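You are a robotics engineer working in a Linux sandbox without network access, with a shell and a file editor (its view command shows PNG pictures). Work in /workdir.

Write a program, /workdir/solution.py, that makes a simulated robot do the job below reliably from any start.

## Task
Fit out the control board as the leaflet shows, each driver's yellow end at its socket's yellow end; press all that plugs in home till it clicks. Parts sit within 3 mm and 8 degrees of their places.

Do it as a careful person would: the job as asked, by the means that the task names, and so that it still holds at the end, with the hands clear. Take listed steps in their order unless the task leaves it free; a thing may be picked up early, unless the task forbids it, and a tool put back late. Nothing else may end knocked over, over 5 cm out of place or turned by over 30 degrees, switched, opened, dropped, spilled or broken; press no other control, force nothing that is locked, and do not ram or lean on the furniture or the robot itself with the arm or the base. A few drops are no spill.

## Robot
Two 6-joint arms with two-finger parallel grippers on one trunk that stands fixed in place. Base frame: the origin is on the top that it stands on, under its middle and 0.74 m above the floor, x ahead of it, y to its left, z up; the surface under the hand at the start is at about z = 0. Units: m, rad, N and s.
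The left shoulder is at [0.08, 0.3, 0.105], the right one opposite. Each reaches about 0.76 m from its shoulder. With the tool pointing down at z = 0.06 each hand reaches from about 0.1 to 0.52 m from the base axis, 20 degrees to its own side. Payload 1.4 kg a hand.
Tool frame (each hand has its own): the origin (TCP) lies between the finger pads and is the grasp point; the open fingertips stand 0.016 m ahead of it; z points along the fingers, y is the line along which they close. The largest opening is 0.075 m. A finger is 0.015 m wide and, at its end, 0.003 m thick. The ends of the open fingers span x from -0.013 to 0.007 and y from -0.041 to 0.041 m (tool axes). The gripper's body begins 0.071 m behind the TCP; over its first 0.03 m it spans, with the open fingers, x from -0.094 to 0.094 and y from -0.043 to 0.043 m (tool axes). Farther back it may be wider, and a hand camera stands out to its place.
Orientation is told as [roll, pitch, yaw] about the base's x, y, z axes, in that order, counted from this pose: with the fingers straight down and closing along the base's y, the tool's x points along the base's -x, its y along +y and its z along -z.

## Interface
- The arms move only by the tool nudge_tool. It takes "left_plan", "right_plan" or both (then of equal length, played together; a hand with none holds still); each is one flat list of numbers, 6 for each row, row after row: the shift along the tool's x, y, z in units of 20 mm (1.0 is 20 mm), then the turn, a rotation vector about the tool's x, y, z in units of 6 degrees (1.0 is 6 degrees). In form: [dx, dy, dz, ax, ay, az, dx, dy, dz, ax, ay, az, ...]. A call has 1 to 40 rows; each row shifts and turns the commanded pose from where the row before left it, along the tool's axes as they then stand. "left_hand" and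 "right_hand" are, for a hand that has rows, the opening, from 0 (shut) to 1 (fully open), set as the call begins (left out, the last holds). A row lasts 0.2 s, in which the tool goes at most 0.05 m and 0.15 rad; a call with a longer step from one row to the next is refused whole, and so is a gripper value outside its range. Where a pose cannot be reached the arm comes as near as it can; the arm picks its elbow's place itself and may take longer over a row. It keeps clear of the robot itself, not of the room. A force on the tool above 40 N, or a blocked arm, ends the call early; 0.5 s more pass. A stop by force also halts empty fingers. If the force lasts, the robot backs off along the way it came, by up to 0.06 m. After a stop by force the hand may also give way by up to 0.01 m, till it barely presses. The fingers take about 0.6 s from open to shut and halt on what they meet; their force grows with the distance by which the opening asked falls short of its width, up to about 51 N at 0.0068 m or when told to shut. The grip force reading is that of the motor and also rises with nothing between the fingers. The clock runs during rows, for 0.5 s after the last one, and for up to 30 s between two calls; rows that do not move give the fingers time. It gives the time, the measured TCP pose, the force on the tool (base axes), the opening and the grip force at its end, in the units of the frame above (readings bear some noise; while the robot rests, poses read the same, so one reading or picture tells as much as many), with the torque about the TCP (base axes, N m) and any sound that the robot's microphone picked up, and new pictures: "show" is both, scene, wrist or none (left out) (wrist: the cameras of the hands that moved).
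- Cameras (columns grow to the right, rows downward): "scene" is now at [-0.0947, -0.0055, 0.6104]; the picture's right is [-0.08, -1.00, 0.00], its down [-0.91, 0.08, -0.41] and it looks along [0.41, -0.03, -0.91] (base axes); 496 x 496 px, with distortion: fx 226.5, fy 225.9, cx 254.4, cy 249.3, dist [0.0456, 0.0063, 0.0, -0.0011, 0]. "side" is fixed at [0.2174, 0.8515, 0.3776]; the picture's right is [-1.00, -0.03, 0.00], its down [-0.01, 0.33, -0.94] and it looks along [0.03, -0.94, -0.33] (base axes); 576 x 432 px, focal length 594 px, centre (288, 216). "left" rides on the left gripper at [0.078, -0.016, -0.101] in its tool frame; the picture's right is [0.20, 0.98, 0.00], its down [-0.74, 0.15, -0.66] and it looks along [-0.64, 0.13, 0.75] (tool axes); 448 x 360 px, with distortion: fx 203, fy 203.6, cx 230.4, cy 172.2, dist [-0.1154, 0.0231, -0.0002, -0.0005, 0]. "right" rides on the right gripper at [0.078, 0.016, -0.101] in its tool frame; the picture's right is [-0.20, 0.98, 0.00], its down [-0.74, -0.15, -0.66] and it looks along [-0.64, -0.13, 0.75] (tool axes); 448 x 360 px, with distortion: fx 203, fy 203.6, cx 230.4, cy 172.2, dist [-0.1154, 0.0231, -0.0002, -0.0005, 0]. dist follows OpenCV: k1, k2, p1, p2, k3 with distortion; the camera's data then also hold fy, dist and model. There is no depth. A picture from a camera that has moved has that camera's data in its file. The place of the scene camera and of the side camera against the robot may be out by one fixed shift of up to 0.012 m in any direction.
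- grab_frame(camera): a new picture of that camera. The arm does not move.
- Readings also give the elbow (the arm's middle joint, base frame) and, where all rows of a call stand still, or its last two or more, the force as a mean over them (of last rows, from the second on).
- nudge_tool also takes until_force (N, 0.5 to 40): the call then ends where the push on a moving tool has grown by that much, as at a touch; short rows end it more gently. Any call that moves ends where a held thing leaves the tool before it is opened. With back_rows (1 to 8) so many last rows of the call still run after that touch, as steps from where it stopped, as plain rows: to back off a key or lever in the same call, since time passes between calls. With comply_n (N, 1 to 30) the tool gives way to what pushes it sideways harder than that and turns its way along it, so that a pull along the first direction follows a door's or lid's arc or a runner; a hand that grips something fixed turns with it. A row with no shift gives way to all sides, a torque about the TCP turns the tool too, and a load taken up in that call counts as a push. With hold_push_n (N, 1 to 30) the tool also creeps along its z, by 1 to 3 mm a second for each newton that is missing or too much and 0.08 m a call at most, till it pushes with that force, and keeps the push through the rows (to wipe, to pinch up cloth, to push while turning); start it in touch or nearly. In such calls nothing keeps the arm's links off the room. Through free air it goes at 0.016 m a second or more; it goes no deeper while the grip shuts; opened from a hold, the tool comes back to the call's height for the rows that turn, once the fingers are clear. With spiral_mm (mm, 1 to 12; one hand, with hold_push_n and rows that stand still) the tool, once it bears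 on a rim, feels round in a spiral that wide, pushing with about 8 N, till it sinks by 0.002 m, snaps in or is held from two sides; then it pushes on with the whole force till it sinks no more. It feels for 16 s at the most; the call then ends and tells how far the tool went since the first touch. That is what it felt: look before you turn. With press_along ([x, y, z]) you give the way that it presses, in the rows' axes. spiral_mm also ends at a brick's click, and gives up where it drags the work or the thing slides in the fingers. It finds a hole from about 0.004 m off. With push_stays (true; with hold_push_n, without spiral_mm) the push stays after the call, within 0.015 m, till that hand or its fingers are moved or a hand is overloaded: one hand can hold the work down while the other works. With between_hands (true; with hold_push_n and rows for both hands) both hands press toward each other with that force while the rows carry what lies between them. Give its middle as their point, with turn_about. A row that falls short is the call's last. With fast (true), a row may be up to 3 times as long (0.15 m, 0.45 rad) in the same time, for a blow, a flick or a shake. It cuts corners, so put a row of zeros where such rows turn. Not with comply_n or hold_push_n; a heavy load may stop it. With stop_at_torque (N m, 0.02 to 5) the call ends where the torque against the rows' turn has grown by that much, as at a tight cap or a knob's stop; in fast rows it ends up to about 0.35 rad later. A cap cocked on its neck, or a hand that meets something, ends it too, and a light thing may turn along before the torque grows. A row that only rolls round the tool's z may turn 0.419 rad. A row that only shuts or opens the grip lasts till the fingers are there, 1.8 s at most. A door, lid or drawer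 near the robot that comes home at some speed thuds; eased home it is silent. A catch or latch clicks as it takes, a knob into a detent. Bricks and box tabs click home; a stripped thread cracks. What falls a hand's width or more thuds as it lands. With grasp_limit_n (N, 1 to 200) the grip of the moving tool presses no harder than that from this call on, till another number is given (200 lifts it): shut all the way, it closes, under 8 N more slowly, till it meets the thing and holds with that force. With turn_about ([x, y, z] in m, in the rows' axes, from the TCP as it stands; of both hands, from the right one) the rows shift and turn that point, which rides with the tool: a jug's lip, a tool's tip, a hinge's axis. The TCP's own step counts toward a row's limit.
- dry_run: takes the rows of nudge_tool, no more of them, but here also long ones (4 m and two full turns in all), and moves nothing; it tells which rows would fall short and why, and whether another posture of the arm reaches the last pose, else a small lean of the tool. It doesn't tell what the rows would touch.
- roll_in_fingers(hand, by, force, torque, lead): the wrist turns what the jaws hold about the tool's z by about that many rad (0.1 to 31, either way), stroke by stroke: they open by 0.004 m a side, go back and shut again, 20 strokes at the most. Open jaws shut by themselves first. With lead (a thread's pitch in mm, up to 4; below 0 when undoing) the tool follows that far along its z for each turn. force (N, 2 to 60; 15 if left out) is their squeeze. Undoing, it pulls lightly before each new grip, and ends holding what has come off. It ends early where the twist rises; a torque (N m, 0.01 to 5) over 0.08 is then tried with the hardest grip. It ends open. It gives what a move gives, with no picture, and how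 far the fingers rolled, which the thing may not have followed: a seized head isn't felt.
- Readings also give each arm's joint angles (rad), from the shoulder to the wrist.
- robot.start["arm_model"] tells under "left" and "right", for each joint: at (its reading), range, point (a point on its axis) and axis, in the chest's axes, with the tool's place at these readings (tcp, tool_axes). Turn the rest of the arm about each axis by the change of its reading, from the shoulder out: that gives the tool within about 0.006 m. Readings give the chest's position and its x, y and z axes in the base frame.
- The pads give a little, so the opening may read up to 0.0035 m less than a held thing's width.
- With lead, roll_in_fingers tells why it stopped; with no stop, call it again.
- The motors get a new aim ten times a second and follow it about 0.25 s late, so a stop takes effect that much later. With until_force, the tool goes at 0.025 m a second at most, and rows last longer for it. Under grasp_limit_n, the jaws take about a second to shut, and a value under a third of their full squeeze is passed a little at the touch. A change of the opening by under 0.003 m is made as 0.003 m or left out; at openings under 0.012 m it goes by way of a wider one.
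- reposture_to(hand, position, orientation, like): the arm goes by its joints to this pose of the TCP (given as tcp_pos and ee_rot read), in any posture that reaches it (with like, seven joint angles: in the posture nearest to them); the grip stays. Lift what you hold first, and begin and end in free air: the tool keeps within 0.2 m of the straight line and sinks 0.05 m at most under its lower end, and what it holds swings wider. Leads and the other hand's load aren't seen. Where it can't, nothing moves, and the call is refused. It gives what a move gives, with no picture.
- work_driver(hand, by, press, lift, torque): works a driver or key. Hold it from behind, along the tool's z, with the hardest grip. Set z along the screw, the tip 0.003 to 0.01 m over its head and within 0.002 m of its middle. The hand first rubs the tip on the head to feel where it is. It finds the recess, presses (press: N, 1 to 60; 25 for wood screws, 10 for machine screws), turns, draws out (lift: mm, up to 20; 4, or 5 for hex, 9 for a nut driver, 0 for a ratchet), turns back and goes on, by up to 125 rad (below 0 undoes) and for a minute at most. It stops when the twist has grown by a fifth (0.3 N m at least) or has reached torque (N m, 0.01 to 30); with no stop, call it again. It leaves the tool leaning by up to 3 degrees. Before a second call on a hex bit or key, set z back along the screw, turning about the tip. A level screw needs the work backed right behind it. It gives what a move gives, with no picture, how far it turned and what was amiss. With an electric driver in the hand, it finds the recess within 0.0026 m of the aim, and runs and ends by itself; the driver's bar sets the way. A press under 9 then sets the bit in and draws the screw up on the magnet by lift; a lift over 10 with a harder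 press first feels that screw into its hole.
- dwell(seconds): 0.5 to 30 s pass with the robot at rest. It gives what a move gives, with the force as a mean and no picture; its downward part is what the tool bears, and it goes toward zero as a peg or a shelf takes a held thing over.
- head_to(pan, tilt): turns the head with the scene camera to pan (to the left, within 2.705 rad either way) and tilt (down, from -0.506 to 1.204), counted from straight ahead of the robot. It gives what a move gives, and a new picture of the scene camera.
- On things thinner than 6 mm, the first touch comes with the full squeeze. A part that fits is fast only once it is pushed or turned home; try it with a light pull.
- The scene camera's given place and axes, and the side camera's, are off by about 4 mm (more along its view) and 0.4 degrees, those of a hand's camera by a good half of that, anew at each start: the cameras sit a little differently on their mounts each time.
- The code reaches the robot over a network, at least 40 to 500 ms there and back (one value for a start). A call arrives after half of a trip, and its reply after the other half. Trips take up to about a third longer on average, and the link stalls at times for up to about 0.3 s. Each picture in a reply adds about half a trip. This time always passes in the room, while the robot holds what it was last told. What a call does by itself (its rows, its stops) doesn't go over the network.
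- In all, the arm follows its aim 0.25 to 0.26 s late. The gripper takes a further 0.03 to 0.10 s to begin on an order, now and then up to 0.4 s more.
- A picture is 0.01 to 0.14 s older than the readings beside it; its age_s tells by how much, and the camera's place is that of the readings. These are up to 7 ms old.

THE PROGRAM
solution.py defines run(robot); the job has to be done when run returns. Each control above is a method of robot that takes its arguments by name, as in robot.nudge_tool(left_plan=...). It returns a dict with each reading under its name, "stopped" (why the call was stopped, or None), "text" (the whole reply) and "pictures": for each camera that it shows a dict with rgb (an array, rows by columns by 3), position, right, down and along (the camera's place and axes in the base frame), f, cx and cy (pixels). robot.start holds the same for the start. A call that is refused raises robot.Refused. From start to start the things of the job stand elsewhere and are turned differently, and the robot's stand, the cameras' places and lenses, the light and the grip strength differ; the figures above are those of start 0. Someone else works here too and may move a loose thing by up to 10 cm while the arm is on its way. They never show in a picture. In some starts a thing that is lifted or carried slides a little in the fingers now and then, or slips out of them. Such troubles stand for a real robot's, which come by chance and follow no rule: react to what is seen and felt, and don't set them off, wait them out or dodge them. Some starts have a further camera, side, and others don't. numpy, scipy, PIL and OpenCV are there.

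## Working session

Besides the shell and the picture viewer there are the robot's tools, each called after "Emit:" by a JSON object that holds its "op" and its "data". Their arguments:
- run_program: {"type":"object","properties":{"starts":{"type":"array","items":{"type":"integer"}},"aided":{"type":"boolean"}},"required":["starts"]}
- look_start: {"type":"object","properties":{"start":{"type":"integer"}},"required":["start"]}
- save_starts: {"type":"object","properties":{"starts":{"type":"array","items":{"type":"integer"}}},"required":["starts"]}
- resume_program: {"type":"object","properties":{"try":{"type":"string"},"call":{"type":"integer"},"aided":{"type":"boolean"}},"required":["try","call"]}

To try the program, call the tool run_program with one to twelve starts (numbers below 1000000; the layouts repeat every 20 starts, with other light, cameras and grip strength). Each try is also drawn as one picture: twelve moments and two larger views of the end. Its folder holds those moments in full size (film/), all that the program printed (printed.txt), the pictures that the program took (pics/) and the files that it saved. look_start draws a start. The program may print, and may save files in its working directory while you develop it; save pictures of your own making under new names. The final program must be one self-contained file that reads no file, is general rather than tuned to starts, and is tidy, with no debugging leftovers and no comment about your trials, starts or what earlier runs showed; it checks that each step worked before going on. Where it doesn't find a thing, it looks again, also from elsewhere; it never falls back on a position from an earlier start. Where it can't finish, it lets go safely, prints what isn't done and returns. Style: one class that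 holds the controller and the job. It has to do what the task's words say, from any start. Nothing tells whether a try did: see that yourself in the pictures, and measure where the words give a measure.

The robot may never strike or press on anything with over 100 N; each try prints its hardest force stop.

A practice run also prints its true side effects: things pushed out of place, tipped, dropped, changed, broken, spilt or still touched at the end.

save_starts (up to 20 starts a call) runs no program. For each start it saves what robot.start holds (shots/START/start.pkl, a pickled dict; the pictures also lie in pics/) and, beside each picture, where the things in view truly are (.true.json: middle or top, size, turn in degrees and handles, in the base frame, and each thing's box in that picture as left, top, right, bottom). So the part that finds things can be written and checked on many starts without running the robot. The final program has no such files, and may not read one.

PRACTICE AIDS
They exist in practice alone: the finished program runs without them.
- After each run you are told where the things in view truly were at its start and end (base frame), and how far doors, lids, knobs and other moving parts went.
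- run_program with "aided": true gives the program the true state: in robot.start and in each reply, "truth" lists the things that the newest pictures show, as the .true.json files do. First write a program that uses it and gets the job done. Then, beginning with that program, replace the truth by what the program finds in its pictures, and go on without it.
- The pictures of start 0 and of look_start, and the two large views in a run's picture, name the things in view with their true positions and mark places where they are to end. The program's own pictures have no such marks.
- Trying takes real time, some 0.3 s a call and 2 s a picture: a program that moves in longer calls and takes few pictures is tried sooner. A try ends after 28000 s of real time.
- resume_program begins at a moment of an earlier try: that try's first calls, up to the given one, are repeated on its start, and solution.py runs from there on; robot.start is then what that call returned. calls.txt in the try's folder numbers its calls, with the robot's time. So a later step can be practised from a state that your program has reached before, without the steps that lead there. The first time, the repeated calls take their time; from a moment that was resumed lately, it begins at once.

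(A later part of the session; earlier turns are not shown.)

Emit:
{"op": "run_program", "data": {"starts": [121,122,123,126,127,128,129,132,133,134,136,137]}}

```text
start 121: the program ran to its end; ended at 1828 s after 950 calls; force stops 0; side effects: none; picture: runs/027_start121/film.png
truly, at the start (base frame, m): control board middle [0.366, -0.05, 0.03], turned 10.0 degrees; fan bridge middle [0.517, -0.367, 0.025], turned -51.0 degrees; axis driver module middle [0.248, 0.265, 0.011], turned -176.0 degrees; axis driver module middle [0.519, 0.347, 0.011], turned 53.0 degrees; axis driver module middle [0.362, 0.16, 0.017], turned 169.0 degrees; axis driver module middle [0.468, 0.123, 0.008], turned -74.0 degrees; extruder driver module middle [0.552, 0.167, 0.012], turned 4.0 degrees; blade fuse middle [0.374, -0.261, 0.011], turned -104.0 degrees; blade fuse middle [0.356, -0.421, 0.011], turned -20.0 degrees; blade fuse middle [0.29, -0.202, 0.011], turned -179.0 degrees; bed relay middle [0.482, 0.25, 0.023], turned 22.0 degrees; radio card middle [0.452, 0.204, 0.033], turned -84.0 degrees; memory stick middle [0.337, -0.382, 0.02], turned -89.0 degrees; parts board middle [0.394, -0.302, 0.01], turned -89.0 degrees; parts board middle [0.387, 0.253, 0.01], turned -84.0 degrees; red tape gun middle [0.309, -0.455, -0.186], turned 0.0 degrees
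truly, at the end (base frame, m): control board middle [0.366, -0.05, 0.03], turned 10.0 degrees; fan bridge middle [0.362, -0.024, 0.066], turned 10.0 degrees; axis driver module middle [0.291, -0.036, 0.056], turned 10.0 degrees; axis driver module middle [0.326, -0.03, 0.056], turned 10.0 degrees; axis driver module middle [0.362, -0.025, 0.056], turned 10.0 degrees; axis driver module middle [0.397, -0.019, 0.056], turned 10.0 degrees; extruder driver module middle [0.433, -0.013, 0.056], turned 10.0 degrees; blade fuse middle [0.286, -0.107, 0.056], turned -170.0 degrees; bed relay middle [0.395, -0.089, 0.062], turned 9.0 degrees; radio card middle [0.444, -0.079, 0.066], turned -170.0 degrees; memory stick middle [0.472, -0.135, 0.021], turned 10.0 degrees; parts board middle [0.394, -0.302, 0.01], turned -89.0 degrees; parts board middle [0.387, 0.252, 0.01], turned -84.0 degrees; red tape gun middle [0.309, -0.455, -0.186], turned 0.0 degrees
truly, parts that move: brown carton front bottom flap turns from 90 (shut) to 0 (open) degrees: 0 at the start, 0 to 0 on the way, 0 at the end; brown carton right bottom flap turns from 90 (shut) to 0 (open) degrees: -0 at the start, -0 to -0 on the way, -0 at the end
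the left hand is held off the fuse
the left hand is held off the fuse
All parts are fitted.
cpu 220 s, 212 MB

start 122: the program ran to its end; ended at 1801 s after 1115 calls; force stops 0; side effects: none; picture: runs/027_start122/film.png
truly, at the start (base frame, m): control board middle [0.391, 0.031, 0.03], turned 77.0 degrees; fan bridge middle [0.452, -0.371, 0.025], turned -102.0 degrees; axis driver module middle [0.185, 0.349, 0.008], turned -51.0 degrees; axis driver module middle [0.263, 0.254, 0.017], turned 11.0 degrees; axis driver module middle [0.471, 0.364, 0.017], turned -63.0 degrees; axis driver module middle [0.336, 0.238, 0.017], turned 22.0 degrees; extruder driver module middle [0.42, 0.397, 0.017], turned 173.0 degrees; blade fuse middle [0.302, -0.259, 0.011], turned -87.0 degrees; blade fuse middle [0.383, -0.379, 0.011], turned -47.0 degrees; blade fuse middle [0.33, -0.219, 0.011], turned -52.0 degrees; bed relay middle [0.416, 0.213, 0.023], turned -57.0 degrees; radio card middle [0.422, 0.253, 0.033], turned -88.0 degrees; memory stick middle [0.279, -0.346, 0.02], turned -106.0 degrees; parts board middle [0.36, 0.305, 0.01], turned -88.0 degrees; parts board middle [0.357, -0.286, 0.01], turned -106.0 degrees; leaflet middle [0.63, 0.06, 0.133], turned -89.0 degrees
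truly, at the end (base frame, m): control board middle [0.391, 0.031, 0.03], turned 77.0 degrees; fan bridge middle [0.366, 0.037, 0.066], turned 77.0 degrees; axis driver module middle [0.358, 0.002, 0.054], turned 77.0 degrees; axis driver module middle [0.374, 0.072, 0.056], turned 77.0 degrees; axis driver module middle [0.349, -0.033, 0.056], turned 77.0 degrees; axis driver module middle [0.366, 0.037, 0.056], turned 77.0 degrees; extruder driver module middle [0.382, 0.107, 0.056], turned 77.0 degrees; bed relay middle [0.438, 0.042, 0.062], turned 76.0 degrees; radio card middle [0.449, 0.091, 0.065], turned -102.0 degrees; memory stick middle [0.51, 0.095, 0.022], turned -104.0 degrees; parts board middle [0.357, -0.285, 0.01], turned -106.0 degrees; parts board middle [0.36, 0.305, 0.01], turned -88.0 degrees
the right hand is held off the driver
the left hand is held off the fuse
the left hand is held off the fuse
the left hand has no room to take the stick
the left hand is held off the stick
the right hand has missed the stick
the left hand is held off the stick
the left hand has no room to take the stick
All parts are fitted.
cpu 281 s, 203 MB

start 123: the program ran to its end; ended at 2825 s after 1531 calls; force stops 0; side effects: none; picture: runs/027_start123/film.png
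truly, at the start (base frame, m): control board middle [0.415, 0.135, 0.03], turned -90.0 degrees; fan bridge middle [0.494, -0.202, 0.025], turned -50.0 degrees; axis driver module middle [0.268, 0.553, 0.008], turned 19.0 degrees; axis driver module middle [0.45, 0.487, 0.017], turned -142.0 degrees; axis driver module middle [0.342, 0.435, 0.017], turned 60.0 degrees; axis driver module middle [0.381, 0.357, 0.017], turned 67.0 degrees; extruder driver module middle [0.262, 0.403, 0.011], turned 179.0 degrees; blade fuse middle [0.346, -0.021, 0.006], turned 90.0 degrees; blade fuse middle [0.356, -0.182, 0.011], turned 7.0 degrees; blade fuse middle [0.319, -0.098, 0.011], turned 139.0 degrees; bed relay middle [0.507, 0.403, 0.023], turned 2.0 degrees; radio card middle [0.449, 0.345, 0.033], turned -94.0 degrees; memory stick middle [0.337, -0.235, 0.02], turned -90.0 degrees; parts board middle [0.395, -0.155, 0.01], turned -90.0 degrees; parts board middle [0.393, 0.404, 0.01], turned -94.0 degrees
truly, at the end (base frame, m): control board middle [0.415, 0.135, 0.03], turned -90.0 degrees; fan bridge middle [0.44, 0.135, 0.066], turned 90.0 degrees; axis driver module middle [0.441, 0.207, 0.056], turned -90.0 degrees; axis driver module middle [0.44, 0.135, 0.056], turned -90.0 degrees; axis driver module middle [0.441, 0.171, 0.056], turned -90.0 degrees; axis driver module middle [0.44, 0.099, 0.056], turned -90.0 degrees; extruder driver module middle [0.44, 0.063, 0.056], turned -90.0 degrees; blade fuse middle [0.371, 0.223, 0.056], turned -90.0 degrees; blade fuse middle [0.371, 0.191, 0.056], turned 90.0 degrees; blade fuse middle [0.371, 0.159, 0.056], turned -90.0 degrees; bed relay middle [0.372, 0.113, 0.062], turned 90.0 degrees; radio card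 middle [0.371, 0.063, 0.065], turned 90.0 degrees; memory stick middle [0.313, 0.045, 0.022], turned -90.0 degrees; parts board middle [0.393, 0.404, 0.01], turned -94.0 degrees; parts board middle [0.395, -0.155, 0.01], turned -90.0 degrees
the right hand is held off the driver
the right hand is held off the driver
the right hand is held off the driver
the right hand is held off the driver
the left hand is held off the driver
the left hand is held off the driver
the left hand has missed the driver
the left hand is held off the fuse
the hands find no place to meet
the left hand is held off the radio
the left hand cannot back the control board
the right hand is held off the bridge
All parts are fitted.
cpu 361 s, 224 MB

start 126: the program ran to its end; ended at 2152 s after 1374 calls; force stops 0; side effects: none; picture: runs/027_start126/film.png
truly, at the start (base frame, m): control board middle [0.298, 0.109, 0.03], turned -18.0 degrees; fan bridge middle [0.411, -0.214, 0.025], turned -84.0 degrees; axis driver module middle [0.182, 0.49, 0.011], turned 18.0 degrees; axis driver module middle [0.399, 0.312, 0.017], turned -75.0 degrees; axis driver module middle [0.303, 0.276, 0.017], turned 160.0 degrees; axis driver module middle [0.183, 0.34, 0.017], turned -48.0 degrees; extruder driver module middle [0.267, 0.301, 0.017], turned -85.0 degrees; blade fuse middle [0.161, -0.181, 0.002], turned -129.0 degrees; blade fuse middle [0.269, -0.238, 0.011], turned -115.0 degrees; blade fuse middle [0.298, -0.058, 0.002], turned 41.0 degrees; bed relay middle [0.364, 0.362, 0.023], turned 7.0 degrees; radio card middle [0.355, 0.3, 0.033], turned -90.0 degrees; memory stick middle [0.237, -0.285, 0.02], turned -90.0 degrees; parts board middle [0.295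, 0.355, 0.01], turned -90.0 degrees; parts board middle [0.295, -0.205, 0.01], turned -90.0 degrees; leaflet middle [0.568, 0.052, 0.133], turned -92.0 degrees
truly, at the end (base frame, m): control board middle [0.207, 0.141, 0.03], turned -41.0 degrees; fan bridge middle [0.224, 0.161, 0.066], turned -41.0 degrees; axis driver module middle [0.251, 0.137, 0.056], turned -41.0 degrees; axis driver module middle [0.169, 0.208, 0.056], turned -41.0 degrees; axis driver module middle [0.197, 0.184, 0.056], turned -41.0 degrees; axis driver module middle [0.224, 0.161, 0.056], turned -41.0 degrees; extruder driver module middle [0.278, 0.113, 0.056], turned -41.0 degrees; blade fuse middle [0.112, 0.167, 0.056], turned 139.0 degrees; blade fuse middle [0.136, 0.146, 0.056], turned -41.0 degrees; blade fuse middle [0.16, 0.125, 0.056], turned 139.0 degrees; bed relay middle [0.195, 0.095, 0.062], turned -42.0 degrees; radio card middle [0.233, 0.062, 0.065], turned -40.0 degrees; memory stick middle [0.208, 0.006, 0.021], turned 139.0 degrees; parts board middle [0.286, 0.386, 0.01], turned -101.0 degrees; parts board middle [0.295, -0.205, 0.01], turned -90.0 degrees
the driver is not where it was
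the right hand is held off the driver
the stick is held off its socket
the right hand falls short of its goal
the control board has been moved
the left hand has missed the stick
the left hand has missed the stick
the stick is held off its socket
the control board has been moved
the left hand has no room to take the stick
All parts are fitted.
cpu 361 s, 274 MB

start 127: the program ran to its end; ended at 2265 s after 1304 calls; force stops 0; side effects: none; picture: runs/027_start127/film.png
truly, at the start (base frame, m): control board middle [0.359, -0.001, 0.03], turned -177.0 degrees; fan bridge middle [0.503, -0.27, 0.025], turned 75.0 degrees; axis driver module middle [0.235, 0.266, 0.008], turned -172.0 degrees; axis driver module middle [0.405, 0.227, 0.017], turned 28.0 degrees; axis driver module middle [0.404, 0.178, 0.017], turned 146.0 degrees; axis driver module middle [0.382, 0.373, 0.011], turned 132.0 degrees; extruder driver module middle [0.282, 0.155, 0.017], turned 37.0 degrees; blade fuse middle [0.307, -0.201, 0.011], turned -121.0 degrees; blade fuse middle [0.413, -0.363, 0.011], turned 33.0 degrees; blade fuse middle [0.281, -0.165, 0.002], turned -47.0 degrees; bed relay middle [0.532, 0.251, 0.018], turned 13.0 degrees; radio card middle [0.453, 0.196, 0.033], turned -92.0 degrees; memory stick middle [0.345, -0.384, 0.02], turned -89.0 degrees; parts board middle [0.402, -0.302, 0.01], turned -89.0 degrees; parts board middle [0.395, 0.253, 0.01], turned -92.0 degrees; leaflet middle [0.675, 0.016, 0.133], turned -91.0 degrees
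truly, at the end (base frame, m): control board middle [0.359, -0.001, 0.03], turned -177.0 degrees; fan bridge middle [0.36, -0.026, 0.066], turned 3.0 degrees; axis driver module middle [0.432, -0.023, 0.056], turned -177.0 degrees; axis driver module middle [0.36, -0.027, 0.056], turned -177.0 degrees; axis driver module middle [0.324, -0.029, 0.056], turned -177.0 degrees; axis driver module middle [0.396, -0.025, 0.056], turned -177.0 degrees; extruder driver module middle [0.288, -0.03, 0.056], turned -177.0 degrees; blade fuse middle [0.445, 0.046, 0.056], turned -178.0 degrees; blade fuse middle [0.413, 0.045, 0.056], turned -177.0 degrees; blade fuse middle [0.381, 0.043, 0.056], turned 3.0 degrees; bed relay middle [0.335, 0.041, 0.062], turned 2.0 degrees; radio card middle [0.285, 0.039, 0.065], turned -177.0 degrees; memory stick middle [0.264, 0.096, 0.022], turned -177.0 degrees; parts board middle [0.402, -0.302, 0.01], turned -89.0 degrees; parts board middle [0.395, 0.254, 0.01], turned -92.0 degrees
the driver is not where it was
the left hand is held off the fuse
the right hand has missed the fuse
the right hand has missed the fuse
the right hand is held off the fuse
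the hands find no place to meet
the stick does not go in
the right hand is held off the bridge
All parts are fitted.
cpu 294 s, 208 MB

start 128: the program ran to its end; ended at 2201 s after 1206 calls; force stops 0; side effects: none; picture: runs/027_start128/film.png
truly, at the start (base frame, m): control board middle [0.345, 0.036, 0.03], turned -25.0 degrees; fan bridge middle [0.416, -0.289, 0.025], turned 87.0 degrees; axis driver module middle [0.241, 0.411, 0.008], turned -23.0 degrees; axis driver module middle [0.28, 0.19, 0.012], turned -84.0 degrees; axis driver module middle [0.352, 0.229, 0.017], turned 126.0 degrees; axis driver module middle [0.415, 0.236, 0.017], turned -166.0 degrees; extruder driver module middle [0.429, 0.383, 0.017], turned 157.0 degrees; blade fuse middle [0.291, -0.202, 0.011], turned 124.0 degrees; blade fuse middle [0.33, -0.358, 0.011], turned 34.0 degrees; blade fuse middle [0.342, -0.2, 0.011], turned -38.0 degrees; bed relay middle [0.337, 0.399, 0.023], turned 88.0 degrees; radio card middle [0.455, 0.25, 0.033], turned -90.0 degrees; memory stick middle [0.331, -0.325, 0.02], turned -87.0 degrees; parts board middle [0.395, 0.305, 0.01], turned -90.0 degrees; parts board middle [0.385, -0.242, 0.01], turned -87.0 degrees; leaflet middle [0.664, 0.04, 0.133], turned -94.0 degrees
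truly, at the end (base frame, m): control board middle [0.345, 0.036, 0.03], turned -26.0 degrees; fan bridge middle [0.356, 0.059, 0.066], turned 154.0 degrees; axis driver module middle [0.323, 0.075, 0.056], turned -26.0 degrees; axis driver module middle [0.291, 0.09, 0.056], turned -26.0 degrees; axis driver module middle [0.356, 0.059, 0.056], turned -26.0 degrees; axis driver module middle [0.388, 0.043, 0.056], turned -26.0 degrees; extruder driver module middle [0.421, 0.028, 0.056], turned -26.0 degrees; blade fuse middle [0.247, 0.035, 0.056], turned 154.0 degrees; blade fuse middle [0.276, 0.021, 0.056], turned 154.0 degrees; blade fuse middle [0.305, 0.008, 0.056], turned 154.0 degrees; bed relay middle [0.346, -0.013, 0.062], turned 154.0 degrees; radio card middle [0.391, -0.034, 0.065], turned 153.0 degrees; memory stick middle [0.382, -0.094, 0.022], turned -26.0 degrees; parts board middle [0.395, 0.305, 0.01], turned -90.0 degrees; parts board middle [0.385, -0.242, 0.01], turned -87.0 degrees
the right hand is held off the driver
the right hand has missed the radio
the right hand has missed the radio
the right hand has missed the radio
the right hand has missed the radio
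All parts are fitted.
cpu 273 s, 204 MB

start 129: the program ran to its end; ended at 1971 s after 1216 calls; force stops 0; side effects: none; picture: runs/027_start129/film.png
truly, at the start (base frame, m): control board middle [0.385, 0.16, 0.03], turned 89.0 degrees; fan bridge middle [0.456, -0.211, 0.019], turned 72.0 degrees; axis driver module middle [0.243, 0.496, 0.017], turned -86.0 degrees; axis driver module middle [0.187, 0.406, 0.008], turned -120.0 degrees; axis driver module middle [0.37, 0.435, 0.017], turned 48.0 degrees; axis driver module middle [0.488, 0.397, 0.011], turned -2.0 degrees; extruder driver module middle [0.449, 0.361, 0.017], turned 18.0 degrees; blade fuse middle [0.298, -0.032, 0.011], turned 102.0 degrees; blade fuse middle [0.216, -0.135, 0.002], turned 62.0 degrees; blade fuse middle [0.228, -0.08, 0.011], turned 152.0 degrees; bed relay middle [0.377, 0.484, 0.023], turned 13.0 degrees; radio card middle [0.404, 0.355, 0.033], turned -91.0 degrees; memory stick middle [0.293, -0.225, 0.02], turned -88.0 degrees; parts board middle [0.348, -0.143, 0.01], turned -88.0 degrees; parts board middle [0.345, 0.411, 0.01], turned -91.0 degrees
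truly, at the end (base frame, m): control board middle [0.385, 0.16, 0.03], turned 88.0 degrees; fan bridge middle [0.359, 0.161, 0.066], turned 88.0 degrees; axis driver module middle [0.36, 0.197, 0.056], turned 88.0 degrees; axis driver module middle [0.358, 0.125, 0.056], turned 88.0 degrees; axis driver module middle [0.359, 0.161, 0.056], turned 88.0 degrees; axis driver module middle [0.357, 0.089, 0.056], turned 88.0 degrees; extruder driver module middle [0.361, 0.233, 0.056], turned 88.0 degrees; blade fuse middle [0.425, 0.071, 0.056], turned 89.0 degrees; blade fuse middle [0.427, 0.103, 0.056], turned 88.0 degrees; blade fuse middle [0.427, 0.135, 0.056], turned 89.0 degrees; bed relay middle [0.428, 0.181, 0.062], turned -91.0 degrees; radio card middle [0.43, 0.231, 0.065], turned -90.0 degrees; memory stick middle [0.489, 0.247, 0.022], turned -92.0 degrees; parts board middle [0.345, 0.411, 0.01], turned -91.0 degrees; parts board middle [0.348, -0.143, 0.01], turned -88.0 degrees; leaflet middle [0.629, 0.221, 0.133], turned -90.0 degrees
the left hand is held off the driver
the left hand is held off the driver
the left hand has missed the fuse
the left hand has missed the fuse
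the left hand is held off the fuse
the right hand is held off the bridge
All parts are fitted.
cpu 308 s, 268 MB

start 132: the program ran to its end; ended at 2018 s after 1251 calls; force stops 0; side effects: none; picture: runs/027_start132/film.png
truly, at the start (base frame, m): control board middle [0.338, -0.081, 0.03], turned 89.0 degrees; fan bridge middle [0.428, -0.411, 0.029], turned 110.0 degrees; axis driver module middle [0.256, 0.229, 0.017], turned 78.0 degrees; axis driver module middle [0.273, 0.318, 0.008], turned -40.0 degrees; axis driver module middle [0.218, 0.144, 0.011], turned -161.0 degrees; axis driver module middle [0.385, 0.208, 0.017], turned 138.0 degrees; extruder driver module middle [0.345, 0.299, 0.017], turned 133.0 degrees; blade fuse middle [0.223, -0.323, 0.002], turned -155.0 degrees; blade fuse middle [0.319, -0.373, 0.011], turned -123.0 degrees; blade fuse middle [0.335, -0.267, 0.011], turned -178.0 degrees; bed relay middle [0.446, 0.306, 0.023], turned 65.0 degrees; radio card middle [0.408, 0.151, 0.033], turned -87.0 degrees; memory stick middle [0.298, -0.441, 0.02], turned -96.0 degrees; parts board middle [0.364, -0.367, 0.01], turned -96.0 degrees; parts board middle [0.346, 0.203, 0.01], turned -87.0 degrees; leaflet middle [0.619, -0.073, 0.133], turned -90.0 degrees
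truly, at the end (base frame, m): control board middle [0.338, -0.081, 0.03], turned 89.0 degrees; fan bridge middle [0.312, -0.08, 0.066], turned -91.0 degrees; axis driver module middle [0.312, -0.117, 0.056], turned 89.0 degrees; axis driver module middle [0.313, -0.045, 0.056], turned 89.0 degrees; axis driver module middle [0.312, -0.081, 0.056], turned 89.0 degrees; extruder driver module middle [0.313, -0.009, 0.056], turned 89.0 degrees; blade fuse middle [0.38, -0.106, 0.056], turned -91.0 degrees; bed relay middle [0.381, -0.06, 0.062], turned -92.0 degrees; radio card middle [0.382, -0.01, 0.065], turned -91.0 degrees; memory stick middle [0.441, 0.007, 0.022], turned 89.0 degrees; parts board middle [0.364, -0.367, 0.01], turned -96.0 degrees; parts board middle [0.346, 0.203, 0.01], turned -87.0 degrees
the right hand is held off the fuse
the hands find no place to meet
the right hand has missed the fuse
the right hand has missed the fuse
the right hand is held off the bridge
All parts are fitted.
cpu 263 s, 272 MB

start 133: the program ran to its end; ended at 2245 s after 1332 calls; force stops 0; side effects: none; picture: runs/027_start133/film.png
truly, at the start (base frame, m): control board middle [0.397, 0.116, 0.03], turned -166.0 degrees; fan bridge middle [0.515, -0.23, 0.029], turned -85.0 degrees; axis driver module middle [0.255, 0.361, 0.011], turned -162.0 degrees; axis driver module middle [0.471, 0.344, 0.017], turned 37.0 degrees; axis driver module middle [0.377, 0.321, 0.017], turned 10.0 degrees; axis driver module middle [0.423, 0.382, 0.017], turned -61.0 degrees; extruder driver module middle [0.381, 0.476, 0.011], turned 59.0 degrees; blade fuse middle [0.33, -0.104, 0.011], turned -55.0 degrees; blade fuse middle [0.461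, -0.248, 0.011], turned 65.0 degrees; blade fuse middle [0.313, -0.053, 0.002], turned 155.0 degrees; bed relay middle [0.526, 0.437, 0.02], turned 0.0 degrees; radio card middle [0.455, 0.3, 0.033], turned -90.0 degrees; memory stick middle [0.349, -0.297, 0.02], turned -86.0 degrees; parts board middle [0.395, 0.355, 0.01], turned -90.0 degrees; parts board middle [0.401, -0.213, 0.01], turned -86.0 degrees; leaflet middle [0.676, 0.102, 0.133], turned -89.0 degrees
truly, at the end (base frame, m): control board middle [0.397, 0.118, 0.03], turned -167.0 degrees; fan bridge middle [0.403, 0.092, 0.066], turned -167.0 degrees; axis driver module middle [0.403, 0.092, 0.056], turned -167.0 degrees; axis driver module middle [0.368, 0.084, 0.056], turned -167.0 degrees; axis driver module middle [0.473, 0.108, 0.056], turned -167.0 degrees; axis driver module middle [0.438, 0.1, 0.056], turned -167.0 degrees; extruder driver module middle [0.333, 0.076, 0.056], turned -167.0 degrees; blade fuse middle [0.474, 0.179, 0.056], turned 13.0 degrees; blade fuse middle [0.442, 0.172, 0.056], turned 13.0 degrees; blade fuse middle [0.411, 0.165, 0.056], turned -167.0 degrees; bed relay middle [0.367, 0.155, 0.062], turned 12.0 degrees; radio card middle [0.318, 0.144, 0.065], turned -166.0 degrees; memory stick middle [0.287, 0.197, 0.021], turned 14.0 degrees; parts board middle [0.395, 0.355, 0.01], turned -90.0 degrees; parts board middle [0.401, -0.213, 0.01], turned -86.0 degrees
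the right hand is held off the driver
the right hand is held off the driver
the right hand is held off the driver
the right hand is held off the driver
the scarlet fuse is not found
the left hand finds no clear way
All parts are fitted.
cpu 349 s, 220 MB

start 134: the program ran to its end; ended at 1530 s after 971 calls; force stops 0; side effects: none; picture: runs/027_start134/film.png
truly, at the start (base frame, m): control board middle [0.31, 0.007, 0.03], turned -5.0 degrees; fan bridge middle [0.419, -0.296, 0.025], turned -101.0 degrees; axis driver module middle [0.215, 0.404, 0.012], turned 178.0 degrees; axis driver module middle [0.437, 0.215, 0.017], turned -93.0 degrees; axis driver module middle [0.484, 0.373, 0.011], turned 6.0 degrees; axis driver module middle [0.373, 0.284, 0.017], turned -171.0 degrees; extruder driver module middle [0.256, 0.276, 0.017], turned -101.0 degrees; blade fuse middle [0.217, -0.117, 0.002], turned -50.0 degrees; blade fuse middle [0.254, -0.405, 0.002], turned -142.0 degrees; blade fuse middle [0.242, -0.222, 0.011], turned -32.0 degrees; bed relay middle [0.327, 0.396, 0.023], turned 79.0 degrees; radio card middle [0.399, 0.247, 0.033], turned -92.0 degrees; memory stick middle [0.287, -0.335, 0.02], turned -90.0 degrees; parts board middle [0.341, 0.304, 0.01], turned -92.0 degrees; parts board middle [0.345, -0.255, 0.01], turned -90.0 degrees; leaflet middle [0.619, 0.087, 0.133], turned -88.0 degrees
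truly, at the end (base frame, m): control board middle [0.31, 0.007, 0.03], turned -5.0 degrees; fan bridge middle [0.312, 0.032, 0.066], turned -5.0 degrees; axis driver module middle [0.348, 0.029, 0.056], turned -5.0 degrees; axis driver module middle [0.276, 0.035, 0.056], turned -5.0 degrees; axis driver module middle [0.24, 0.039, 0.056], turned -5.0 degrees; axis driver module middle [0.312, 0.032, 0.056], turned -5.0 degrees; extruder driver module middle [0.384, 0.026, 0.056], turned -5.0 degrees; blade fuse middle [0.218, -0.028, 0.056], turned 175.0 degrees; blade fuse middle [0.25, -0.031, 0.056], turned -4.0 degrees; blade fuse middle [0.282, -0.034, 0.056], turned 176.0 degrees; bed relay middle [0.328, -0.038, 0.062], turned 175.0 degrees; radio card middle [0.378, -0.042, 0.065], turned 176.0 degrees; memory stick middle [0.391, -0.102, 0.021], turned -5.0 degrees; parts board middle [0.34, 0.304, 0.01], turned -92.0 degrees; parts board middle [0.345, -0.255, 0.01], turned -90.0 degrees
the right hand has missed the driver
All parts are fitted.
cpu 222 s, 208 MB

start 136: the program ran to its end; ended at 1962 s after 1098 calls; force stops 0; side effects: none; picture: runs/027_start136/film.png
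truly, at the start (base frame, m): control board middle [0.302, 0.103, 0.03], turned -84.0 degrees; fan bridge middle [0.422, -0.296, 0.025], turned -44.0 degrees; axis driver module middle [0.179, 0.487, 0.008], turned 66.0 degrees; axis driver module middle [0.346, 0.496, 0.008], turned 56.0 degrees; axis driver module middle [0.244, 0.305, 0.017], turned 117.0 degrees; axis driver module middle [0.186, 0.295, 0.017], turned -104.0 degrees; extruder driver module middle [0.273, 0.261, 0.017], turned 60.0 degrees; blade fuse middle [0.166, -0.15, 0.002], turned 77.0 degrees; blade fuse middle [0.268, -0.254, 0.011], turned 148.0 degrees; blade fuse middle [0.17, -0.064, 0.002], turned -170.0 degrees; bed relay middle [0.379, 0.352, 0.023], turned 87.0 degrees; radio card middle [0.355, 0.3, 0.033], turned -90.0 degrees; memory stick middle [0.239, -0.304, 0.02], turned -91.0 degrees; parts board middle [0.295, 0.355, 0.01], turned -90.0 degrees; parts board middle [0.298, -0.225, 0.01], turned -91.0 degrees; leaflet middle [0.571, 0.056, 0.133], turned -93.0 degrees
truly, at the end (base frame, m): control board middle [0.302, 0.103, 0.03], turned -84.0 degrees; fan bridge middle [0.327, 0.106, 0.066], turned 96.0 degrees; axis driver module middle [0.32, 0.177, 0.056], turned -84.0 degrees; axis driver module middle [0.324, 0.141, 0.056], turned -84.0 degrees; axis driver module middle [0.331, 0.07, 0.056], turned -84.0 degrees; axis driver module middle [0.327, 0.106, 0.056], turned -84.0 degrees; extruder driver module middle [0.335, 0.034, 0.056], turned -84.0 degrees; blade fuse middle [0.25, 0.186, 0.056], turned -83.0 degrees; blade fuse middle [0.253, 0.154, 0.056], turned 96.0 degrees; blade fuse middle [0.256, 0.122, 0.056], turned 95.0 degrees; bed relay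 middle [0.261, 0.077, 0.062], turned 96.0 degrees; radio card middle [0.267, 0.027, 0.065], turned -85.0 degrees; memory stick middle [0.21, 0.003, 0.022], turned 95.0 degrees; parts board middle [0.295, 0.355, 0.01], turned -90.0 degrees; parts board middle [0.298, -0.225, 0.01], turned -91.0 degrees
All parts are fitted.
cpu 265 s, 274 MB

start 137: the program ran to its end; ended at 1675 s after 1113 calls; force stops 0; side effects: none; picture: runs/027_start137/film.png
truly, at the start (base frame, m): control board middle [0.315, -0.015, 0.03], turned -90.0 degrees; fan bridge middle [0.371, -0.397, 0.025], turned -121.0 degrees; axis driver module middle [0.143, 0.327, 0.008], turned 64.0 degrees; axis driver module middle [0.167, 0.14, 0.011], turned -136.0 degrees; axis driver module middle [0.339, 0.339, 0.017], turned 138.0 degrees; axis driver module middle [0.381, 0.341, 0.017], turned -149.0 degrees; extruder driver module middle [0.256, 0.277, 0.017], turned -133.0 degrees; blade fuse middle [0.17, -0.166, 0.002], turned -103.0 degrees; blade fuse middle [0.271, -0.383, 0.011], turned 170.0 degrees; blade fuse middle [0.25, -0.216, 0.011], turned -138.0 degrees; bed relay middle [0.453, 0.216, 0.017], turned -15.0 degrees; radio card middle [0.355, 0.2, 0.033], turned -90.0 degrees; memory stick middle [0.233, -0.413, 0.02], turned -96.0 degrees; parts board middle [0.295, 0.255, 0.01], turned -90.0 degrees; parts board middle [0.3, -0.34, 0.01], turned -96.0 degrees; leaflet middle [0.577, -0.034, 0.133], turned -89.0 degrees
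truly, at the end (base frame, m): control board middle [0.315, -0.015, 0.03], turned -90.0 degrees; fan bridge middle [0.34, -0.015, 0.066], turned 90.0 degrees; axis driver module middle [0.341, -0.051, 0.056], turned -90.0 degrees; axis driver module middle [0.341, 0.057, 0.056], turned -90.0 degrees; axis driver module middle [0.341, 0.021, 0.056], turned -90.0 degrees; axis driver module middle [0.34, -0.015, 0.056], turned -90.0 degrees; extruder driver module middle [0.34, -0.087, 0.056], turned -90.0 degrees; blade fuse middle [0.272, 0.073, 0.056], turned -90.0 degrees; blade fuse middle [0.272, 0.041, 0.056], turned 90.0 degrees; blade fuse middle [0.272, 0.009, 0.056], turned 91.0 degrees; bed relay middle [0.271, -0.037, 0.062], turned -91.0 degrees; radio card middle [0.271, -0.087, 0.065], turned -91.0 degrees; memory stick middle [0.213, -0.105, 0.022], turned 90.0 degrees; parts board middle [0.3, -0.34, 0.01], turned -96.0 degrees; parts board middle [0.295, 0.255, 0.01], turned -90.0 degrees
the right hand is held off the driver
the right hand is held off the driver
the right hand is held off the driver
the left hand finds no clear way
the left hand finds no clear way
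the left hand finds no clear way
the left hand finds no clear way
All parts are fitted.
cpu 284 s, 275 MB
```

```bash
cd /workdir/dev; cat notes.sh rng.sh; ./notes.sh 027_start126 'STEP|SETBACK|STOPPED|PLAN|hold|FEEL|END' 200 | tail -42
```

```text
#!/bin/bash
# notes.sh run pattern
grep -a "$2" /workdir/runs/$1/notes.txt | sed 's/np.float64//g; s/\(\.[0-9][0-9]\)[0-9]*/\1/g; s/  */ /g; s/\[ /[/g' | cut -c1-${3:-170}
#!/bin/bash
# rng.sh run lo hi [exclude] [width]
awk -v a=$2 -v b=$3 '$2>=a && $2<=b' /workdir/runs/$1/notes.txt | grep -av "${4:-large}" | sed 's/np.float64//g; s/\(\.[0-9][0-9]\)[0-9]*/\1/g; s/  */ /g; s/\[ /[/g' | cut -c1-${5:-170}
```

View /workdir/runs/027_start126/film.png

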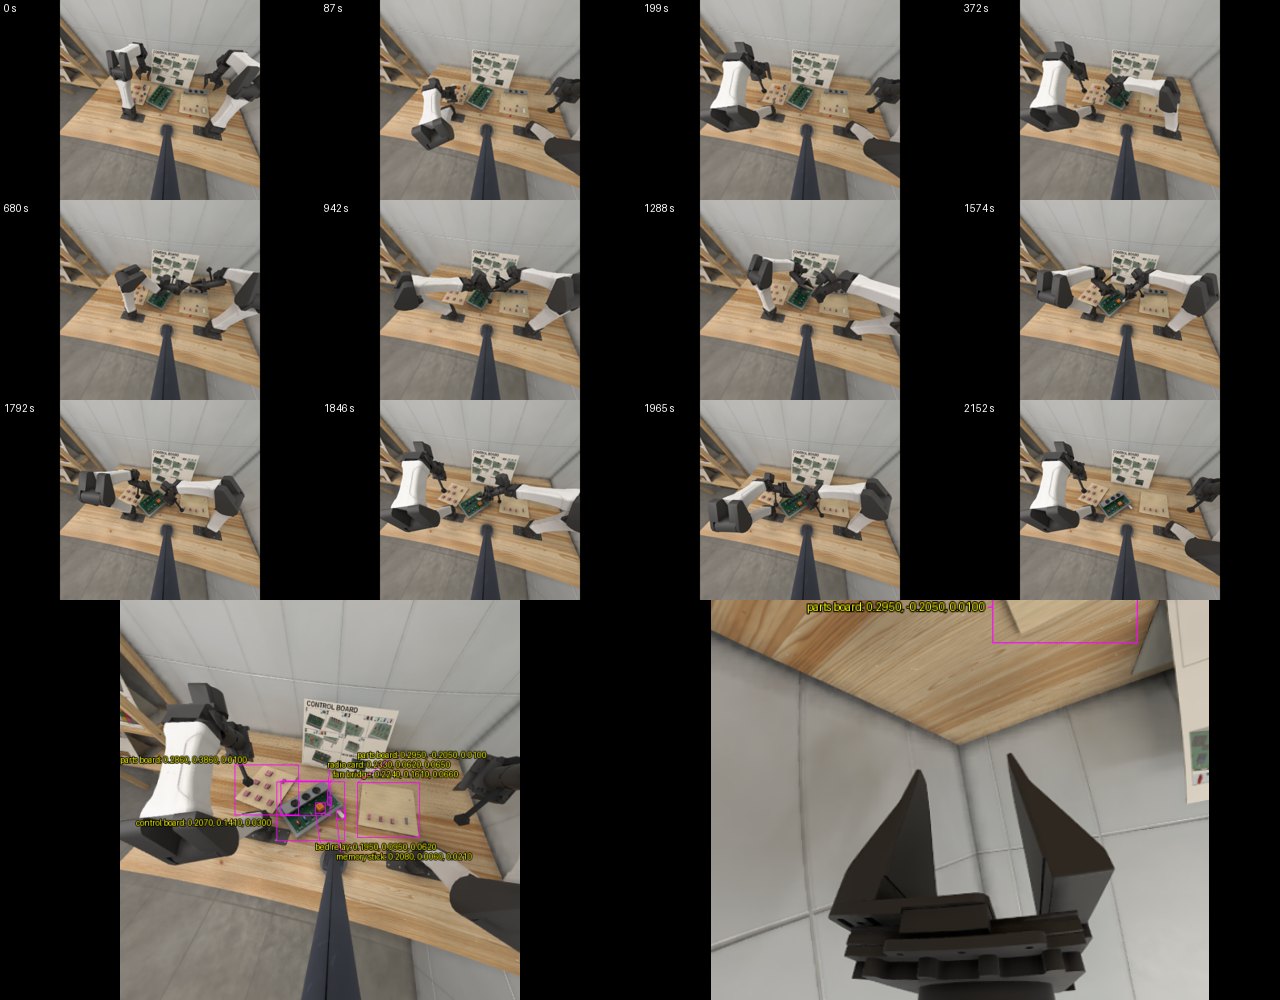

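```bash
cd /workdir/dev; ./notes.sh 027_start126 'STEP\|SETBACK\|STOPPED\|PLAN\|hold\|FEEL\|END' 200 | tail -32
```

```text
1545 995 STOPPED stopped in row 6 (right hand): the arm was blocked; the commanded pose is now the measured one
1545 995 SETBACK the stick is held off its socket
1549 1000 PLAN memory stick 5.19 ['right', 'left', 'right'] [0.18 0.2 2.67]
1559 1003 SETBACK the right hand falls short of its goal
1559 1004 PLAN memory stick 5.47 ['right', 'left', 'right'] [0.18 0.66 2.63]
1574 1010 SETBACK the control board has been moved
1574 1011 PLAN memory stick 5.5 ['right', 'left', 'right'] [0.18 0.66 2.67]
1612 1036 SETBACK the left hand has missed the stick
1613 1038 PLAN memory stick 6.05 ['right', 'left', 'right'] [0.18 0.94 2.9 ]
1646 1061 SETBACK the left hand has missed the stick
1753 1108 PLAN memory stick 2.37 ['right'] [2.37]
1780 1128 PLAN memory stick 2.22 ['right'] [2.22]
1792 1135 hold left 0.47 [0.08 0.1 0.03]
1810 1150 FEEL lag 10.75 up 1.0 side -1
1829 1164 STOPPED stopped in row 6 (right hand): the arm was blocked; the commanded pose is now the measured one
1829 1164 SETBACK the stick is held off its socket
1833 1169 PLAN memory stick 5.12 ['right', 'left', 'right'] [0.28 0.2 2.6 ]
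1844 1173 SETBACK the control board has been moved
1844 1174 PLAN memory stick 5.21 ['right', 'left', 'right'] [0.28 0.2 2.69]
1858 1178 SETBACK the left hand has no room to take the stick
1858 1179 PLAN memory stick 5.55 ['right', 'left', 'right'] [0.28 0.64 2.63]
1903 1207 PLAN memory stick 3.91 ['left', 'right'] [0.24 2.67]
1948 1234 PLAN memory stick 2.61 ['right'] [2.61]
1964 1246 hold left 0.48 [0.09 0.1 0.03]
1982 1262 FEEL lag 9.73 up -1.0 side -1
2025 1293 FEEL lag 10.18 up -1.0 side -1
2051 1312 END memory stick True True [0.48 -0.65 -1.12 6.53 -3.11 -23.67]
2052 1313 STEP fan bridge
2052 1313 PLAN fan bridge 2.19 ['right'] [2.19]
2079 1334 PLAN fan bridge 1.83 ['right'] [1.83]
2119 1357 END fan bridge False True [-0.16 0.11 1. 8.84 -10.83 -1.7 ]
2147 1373 END fan bridge False True [-0.04 0.36 -0.38 13.97 2.17 -1.1 ]
```

```bash
cd /workdir/dev; ./rng.sh 027_start126 958 1012 'xxxx' 190; echo ......; ./rng.sh 027_start126 1146 1174 'xxxx' 190
```

```text
1497 958 large control board right doubt 2.19 agree 3 4 cost 0.98 miss [0.89 -0.93 -0.5 3.14 1.47 0.29] chi 1.38
1497 958 part stick right right near True area 1195 colour 0.14 values [3.29] miss [-0.12 0.23 0.8 1.07 -6.25 -7.13] odds -2.88
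1501 960 large control board left doubt 4.17 agree 8 11 cost 0.53 miss [-0.04 -0.23 -0.22 1.29 0.42 -1.04] chi 0.5
1501 960 large parts board left doubt 0.63 agree 6 6 cost 0.57 miss [0.13 -0.2 0.02 0.44 0.56 -1.42] chi 1.0
1501 960 part stick right left near True area 539 colour -0.26 values [2.17] miss [-1.21 -0.66 -0.96 -56.02 -15.52 95.29] odds -0.99
1507 966 settle right 5 [0.36 0.31 0.57 1.34 -0.52 -0.69]
1508 967 large control board right doubt 1.81 agree 2 3 cost 0.97 miss [-0.9 0.09 0.24 -0.38 -1.93 0.56] chi 0.98
1508 967 part stick right right near True area 1281 colour -0.43 values [3.25] miss [0.13 0.38 0.66 45.54 -6.75 -1.95] odds -2.81
1508 967 hold left 0.43 [0.09 0.1 0.03]
1514 970 large control board left doubt 2.24 agree 10 11 cost 0.62 miss [-1.07 0.12 0.08 0.03 1.33 -3.29] chi 1.87
1518 974 settle left 3 [-0.08 -0.07 -1.01 4.5 1.85 -3.45]
1519 975 large control board left doubt 1.61 agree 9 10 cost 0.64 miss [0.48 -1.01 -0.21 0.69 0.12 2.49] chi 5.51
1522 978 settle left 3 [-0.4 -0.49 0.3 0.77 -1.39 -4.01]
1524 979 press left 4 [3.14 5.07 -0.07] [0.38 1.07 0.09 -1.28 -2.55 3.54] 
1526 981 settle right 2 [-0.4 0.54 0.31 -1.87 -1.77 4.08]
1526 981 FEEL lag 11.94 up 1.0 side -1
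1527 982 LEAN [2.5 0. 0. ] [-0. -1.2 -0. ] [0. 0. -4.] at [2.07 0.76 -0.82] [0.1 -1.2 0.04] [-1.74 -0.91 7.2 ] 6.31 
1528 983 LEAN [2.5 3.74 0. ] [-0. -1.2 -0. ] [0. 0. -4.] at [2.54 3.31 -1.99] [0.11 -1.21 0.06] [-0.3 -0.7 4.2] 5.75 
1530 984 LEAN [2.5 6.72 0. ] [-0. -1.2 -0. ] [0. 0. -4.] at [2.45 3.4 -2.04] [0.11 -1.21 0.08] [-0.11 -1. 3.82] 5.32 
1531 985 LEAN [2.5 9.71 0. ] [-0. -1.2 -0. ] [0. 0. -4.] at [2.57 3.7 -1.97] [0.11 -1.21 0.08] [-0.33 0.5 3.16] 5.64 
1532 986 LEAN [2.5 12.69 0. ] [-0. -1.2 -0. ] [0. 0. -4.] at [2.73 3.91 -1.78] [0.07 -1.21 0.08] [-0.14 -0.5 4.05] 5.61 
1533 987 LEAN [2.5 15.68 0. ] [-0. -1.2 -0. ] [0. 0. -4.] at [2.38 3.97 -1.52] [0.02 -1.21 0.07] [0.71 -1.6 3.76] 4.85 
1534 988 LEAN [2.5 18.66 0. ] [-0. -1.2 -0. ] [0. 0. -4.] at [1.73 4.08 -0.34] [-0.07 -1.2 0.02] [-0.07 -1.7 3.29] 3.23 
1536 989 LEAN [1.73 10.05 0. ] [-0. -1.2 -0. ] [-1. 0. -4.] at [0.96 3.65 -0.57] [-0.03 -1.23 0.03] [-0.53 -0.11 4.8 ] 4.08 
1537 990 LEAN [0.96 8.05 0. ] [-0. -1.2 -0. ] [-1.5 0. -4. ] at [-0.54 3.62 -0.7 ] [-0.02 -1.24 -0.02] [1.7 0.3 1.65] 4.79 
1538 991 LEAN [-0.54 10.05 0. ] [-0. -1.2 -0. ] [-2. 0. -4.] at [-2.21 3.66 -1.33] [-0.03 -1.22 -0.02] [1.64 -0.5 2.09] 3.15 
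1539 992 LEAN [-2.21 8.05 0. ] [-0. -1.2 -0. ] [-2.5 0. -4. ] at [-2.57 3.68 -1.48] [0. -1.25 0. ] [3.38 -0.7 1.94] 3.22 
1541 993 LEAN [-2.57 3.68 -0. ] [0. 0. 0.] [-1. 0. -6.] at [-1.58 3.79 -4.04] [0.15 -0.04 0.15] [2.08 -0.6 1.21] 2.5 
1541 993 FELT True [-1.63 3.61 7.96 14.51 -4.11 14.71]
1541 993 TOUCHED [-0.59 1.03 8.41 -60.16 -23.6 16.37]
1542 994 LEAN [-0. 0. -3.57] [0 0 0] [-0. -0. -8.] at [-0.42 0.38 -6.04] [0.04 -0.02 0.12] [0.1 0.19 6.07] 3.67 
1545 995 STOPPED stopped in row 6 (right hand): the arm was blocked; the commanded pose is now the measured one
1545 995 SETBACK the stick is held off its socket
1549 1000 large control board scene doubt 0.21 agree 10 16 cost 1.43 miss [0.22 0.24 -0.01 0.08 0.79 0.93] chi 1.82
1549 1000 PLAN memory stick 5.19 ['right', 'left', 'right'] [0.18 0.2 2.67]
1559 1003 SETBACK the right hand falls short of its goal
1559 1004 large-no control board scene doubt 0.2 agree 0 16
1559 1004 large-no control board scene doubt 0.2 agree 0 16
1559 1004 large-no control board scene doubt 4.36 agree 2 17
1559 1004 large-no control board scene doubt 4.53 agree 2 17
1559 1004 large-no control board scene doubt 4.79 agree 2 16
1559 1004 large-no control board scene doubt 4.36 agree 2 17
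1559 1004 large-no control board scene doubt 4.36 agree 2 17
1559 1004 large-no control board scene doubt 4.53 agree 2 17
1559 1004 large-no control board scene doubt 4.79 agree 2 16
1559 1004 large-no control board scene doubt 4.36 agree 2 17
1559 1004 PLAN memory stick 5.47 ['right', 'left', 'right'] [0.18 0.66 2.63]
1568 1007 large control board right doubt 5.02 agree 0 3 cost 1.01 miss [-1.55 0.14 -0.46 0.18 -1.34 -2.5 ] chi 2.87
1568 1007 part stick right right wide True area 1187 colour -0.06 values [1.7 1.87 2.07] miss [1.71 13.26 -2.84 234.52 -194.42 -28.68] odds 80.42
1574 1009 large-no control board left doubt 2.78 agree 0 12
1574 1010 large-no control board scene doubt 0.2 agree 0 9
1574 1010 large control board scene doubt 4.91 agree 8 15 cost 1.19 miss [-0.91 -1.17 0.89 0.66 -18.58 -29.43] chi 0.56
1574 1010 SETBACK the control board has been moved
1574 1011 large control board scene doubt 0.35 agree 7 13 cost 1.19 miss [-0.03 0.03 0.16 0.55 -1.08 -0.22] chi 0.07
1574 1011 PLAN memory stick 5.5 ['right', 'left', 'right'] [0.18 0.66 2.67]
......
1810 1150 settle right 5 [-0.76 0.26 -0.22 3.31 2.68 -0.1 ]
1810 1150 FEEL lag 10.75 up 1.0 side -1
1812 1151 LEAN [2.5 0. 0. ] [-0. -1.2 -0. ] [0. 0. -4.] at [3.4 1.43 -3.55] [0.21 -1.21 0.03] [1.03 -1.1 5.23] 5.4 
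1813 1152 LEAN [2.5 4.12 0. ] [-0. -1.2 -0. ] [0. 0. -4.] at [3.34 3.89 -3.49] [0.18 -1.2 0.03] [0.86 -0.6 4.26] 6.05 
1814 1153 LEAN [2.5 6.81 0. ] [-0. -1.2 -0. ] [0. 0. -4.] at [2.75 5.76 -4.51] [0.2 -1.2 0.03] [0.47 -3.9 2.46] 4.79 
1815 1154 LEAN [2.5 9.49 0. ] [-0. -1.2 -0. ] [0. 0. -4.] at [2.56 5.76 -4.54] [0.2 -1.19 0.03] [-0.32 -3.6 2.89] 5.42 
1817 1155 LEAN [2.5 12.18 0. ] [-0. -1.2 -0. ] [0. 0. -4.] at [2.65 5.86 -4.6 ] [0.2 -1.19 0.03] [-0.37 -5.1 3.89] 5.24 
1818 1156 LEAN [2.5 14.87 0. ] [-0. -1.2 -0. ] [0. 0. -4.] at [2.59 6.46 -4.66] [0.2 -1.19 0.03] [-0.7 -10.5 3.39] 3.63 
1819 1157 LEAN [2.5 17.56 0. ] [-0. -1.2 -0. ] [0. 0. -4.] at [2.84 6.77 -4.37] [0.17 -1.21 0.03] [0.69 -8.9 1.35] 4.28 
1820 1158 LEAN [2.84 12.14 0. ] [-0. -1.2 -0. ] [-1. 0. -4.] at [1.22 6.14 -4.02] [0.12 -1.18 0.02] [1.04 -2.9 3.29] 6.32 
1821 1159 LEAN [1.22 10.14 0. ] [-0. -1.2 -0. ] [-1.5 0. -4. ] at [0.67 5.97 -3.97] [0.13 -1.19 0.04] [1. -1.9 2.71] 5.73 
1822 1160 LEAN [0.67 12.14 0. ] [-0. -1.2 -0. ] [-2. 0. -4.] at [0.29 5.97 -4.11] [0.15 -1.18 0.02] [1.26 -4.2 2.9 ] 4.89 
1824 1161 LEAN [0.29 10.14 0. ] [-0. -1.2 -0. ] [-2.5 0. -4. ] at [-2.02 5.98 -4.22] [0.15 -1.16 -0.02] [2.77 -3.7 4.4 ] 4.94 
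1825 1162 LEAN [-2.02 5.98 -0. ] [0. 0. 0.] [-1. 0. -6.] at [-1.44 5.89 -6.86] [0.29 -0.07 0.12] [1.89 -3.1 4.53] 4.88 
1825 1162 FELT True [-1.52 5.54 5.14 29.22 -6.63 11.66]
1825 1162 TOUCHED [-0.46 1.36 5.27 -82.72 -20.5 12.4 ]
1827 1163 LEAN [-0. 0. -6.68] [0 0 0] [-0. -0. -8.] at [1.44 1.54 -9.98] [0.12 -0.07 0.1 ] [-0.13 -0.5 5.3 ] 5.7 
1829 1164 STOPPED stopped in row 6 (right hand): the arm was blocked; the commanded pose is now the measured one
1829 1164 SETBACK the stick is held off its socket
1833 1169 large control board scene doubt 0.13 agree 9 18 cost 1.42 miss [0.04 0.05 0.04 -0.21 0.67 1.09] chi 0.74
1833 1169 PLAN memory stick 5.12 ['right', 'left', 'right'] [0.28 0.2 2.6 ]
1844 1172 large control board right doubt 4.45 agree 0 5 cost 1.28 miss [1.07 -1.78 -0.52 2.43 -1.13 5.13] chi 2.53
1844 1173 large-no control board scene doubt 0.12 agree 0 18
1844 1173 large control board scene doubt 4.98 agree 11 18 cost 1.12 miss [-2.17 -3.62 2.07 0.42 -10.25 -15.96] chi 0.43
1844 1173 SETBACK the control board has been moved
1844 1174 large control board scene doubt 0.31 agree 10 19 cost 1.12 miss [-0.24 0.03 0.03 -0.1 0.37 0.05] chi 0.29
1844 1174 PLAN memory stick 5.21 ['right', 'left', 'right'] [0.28 0.2 2.69]
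```

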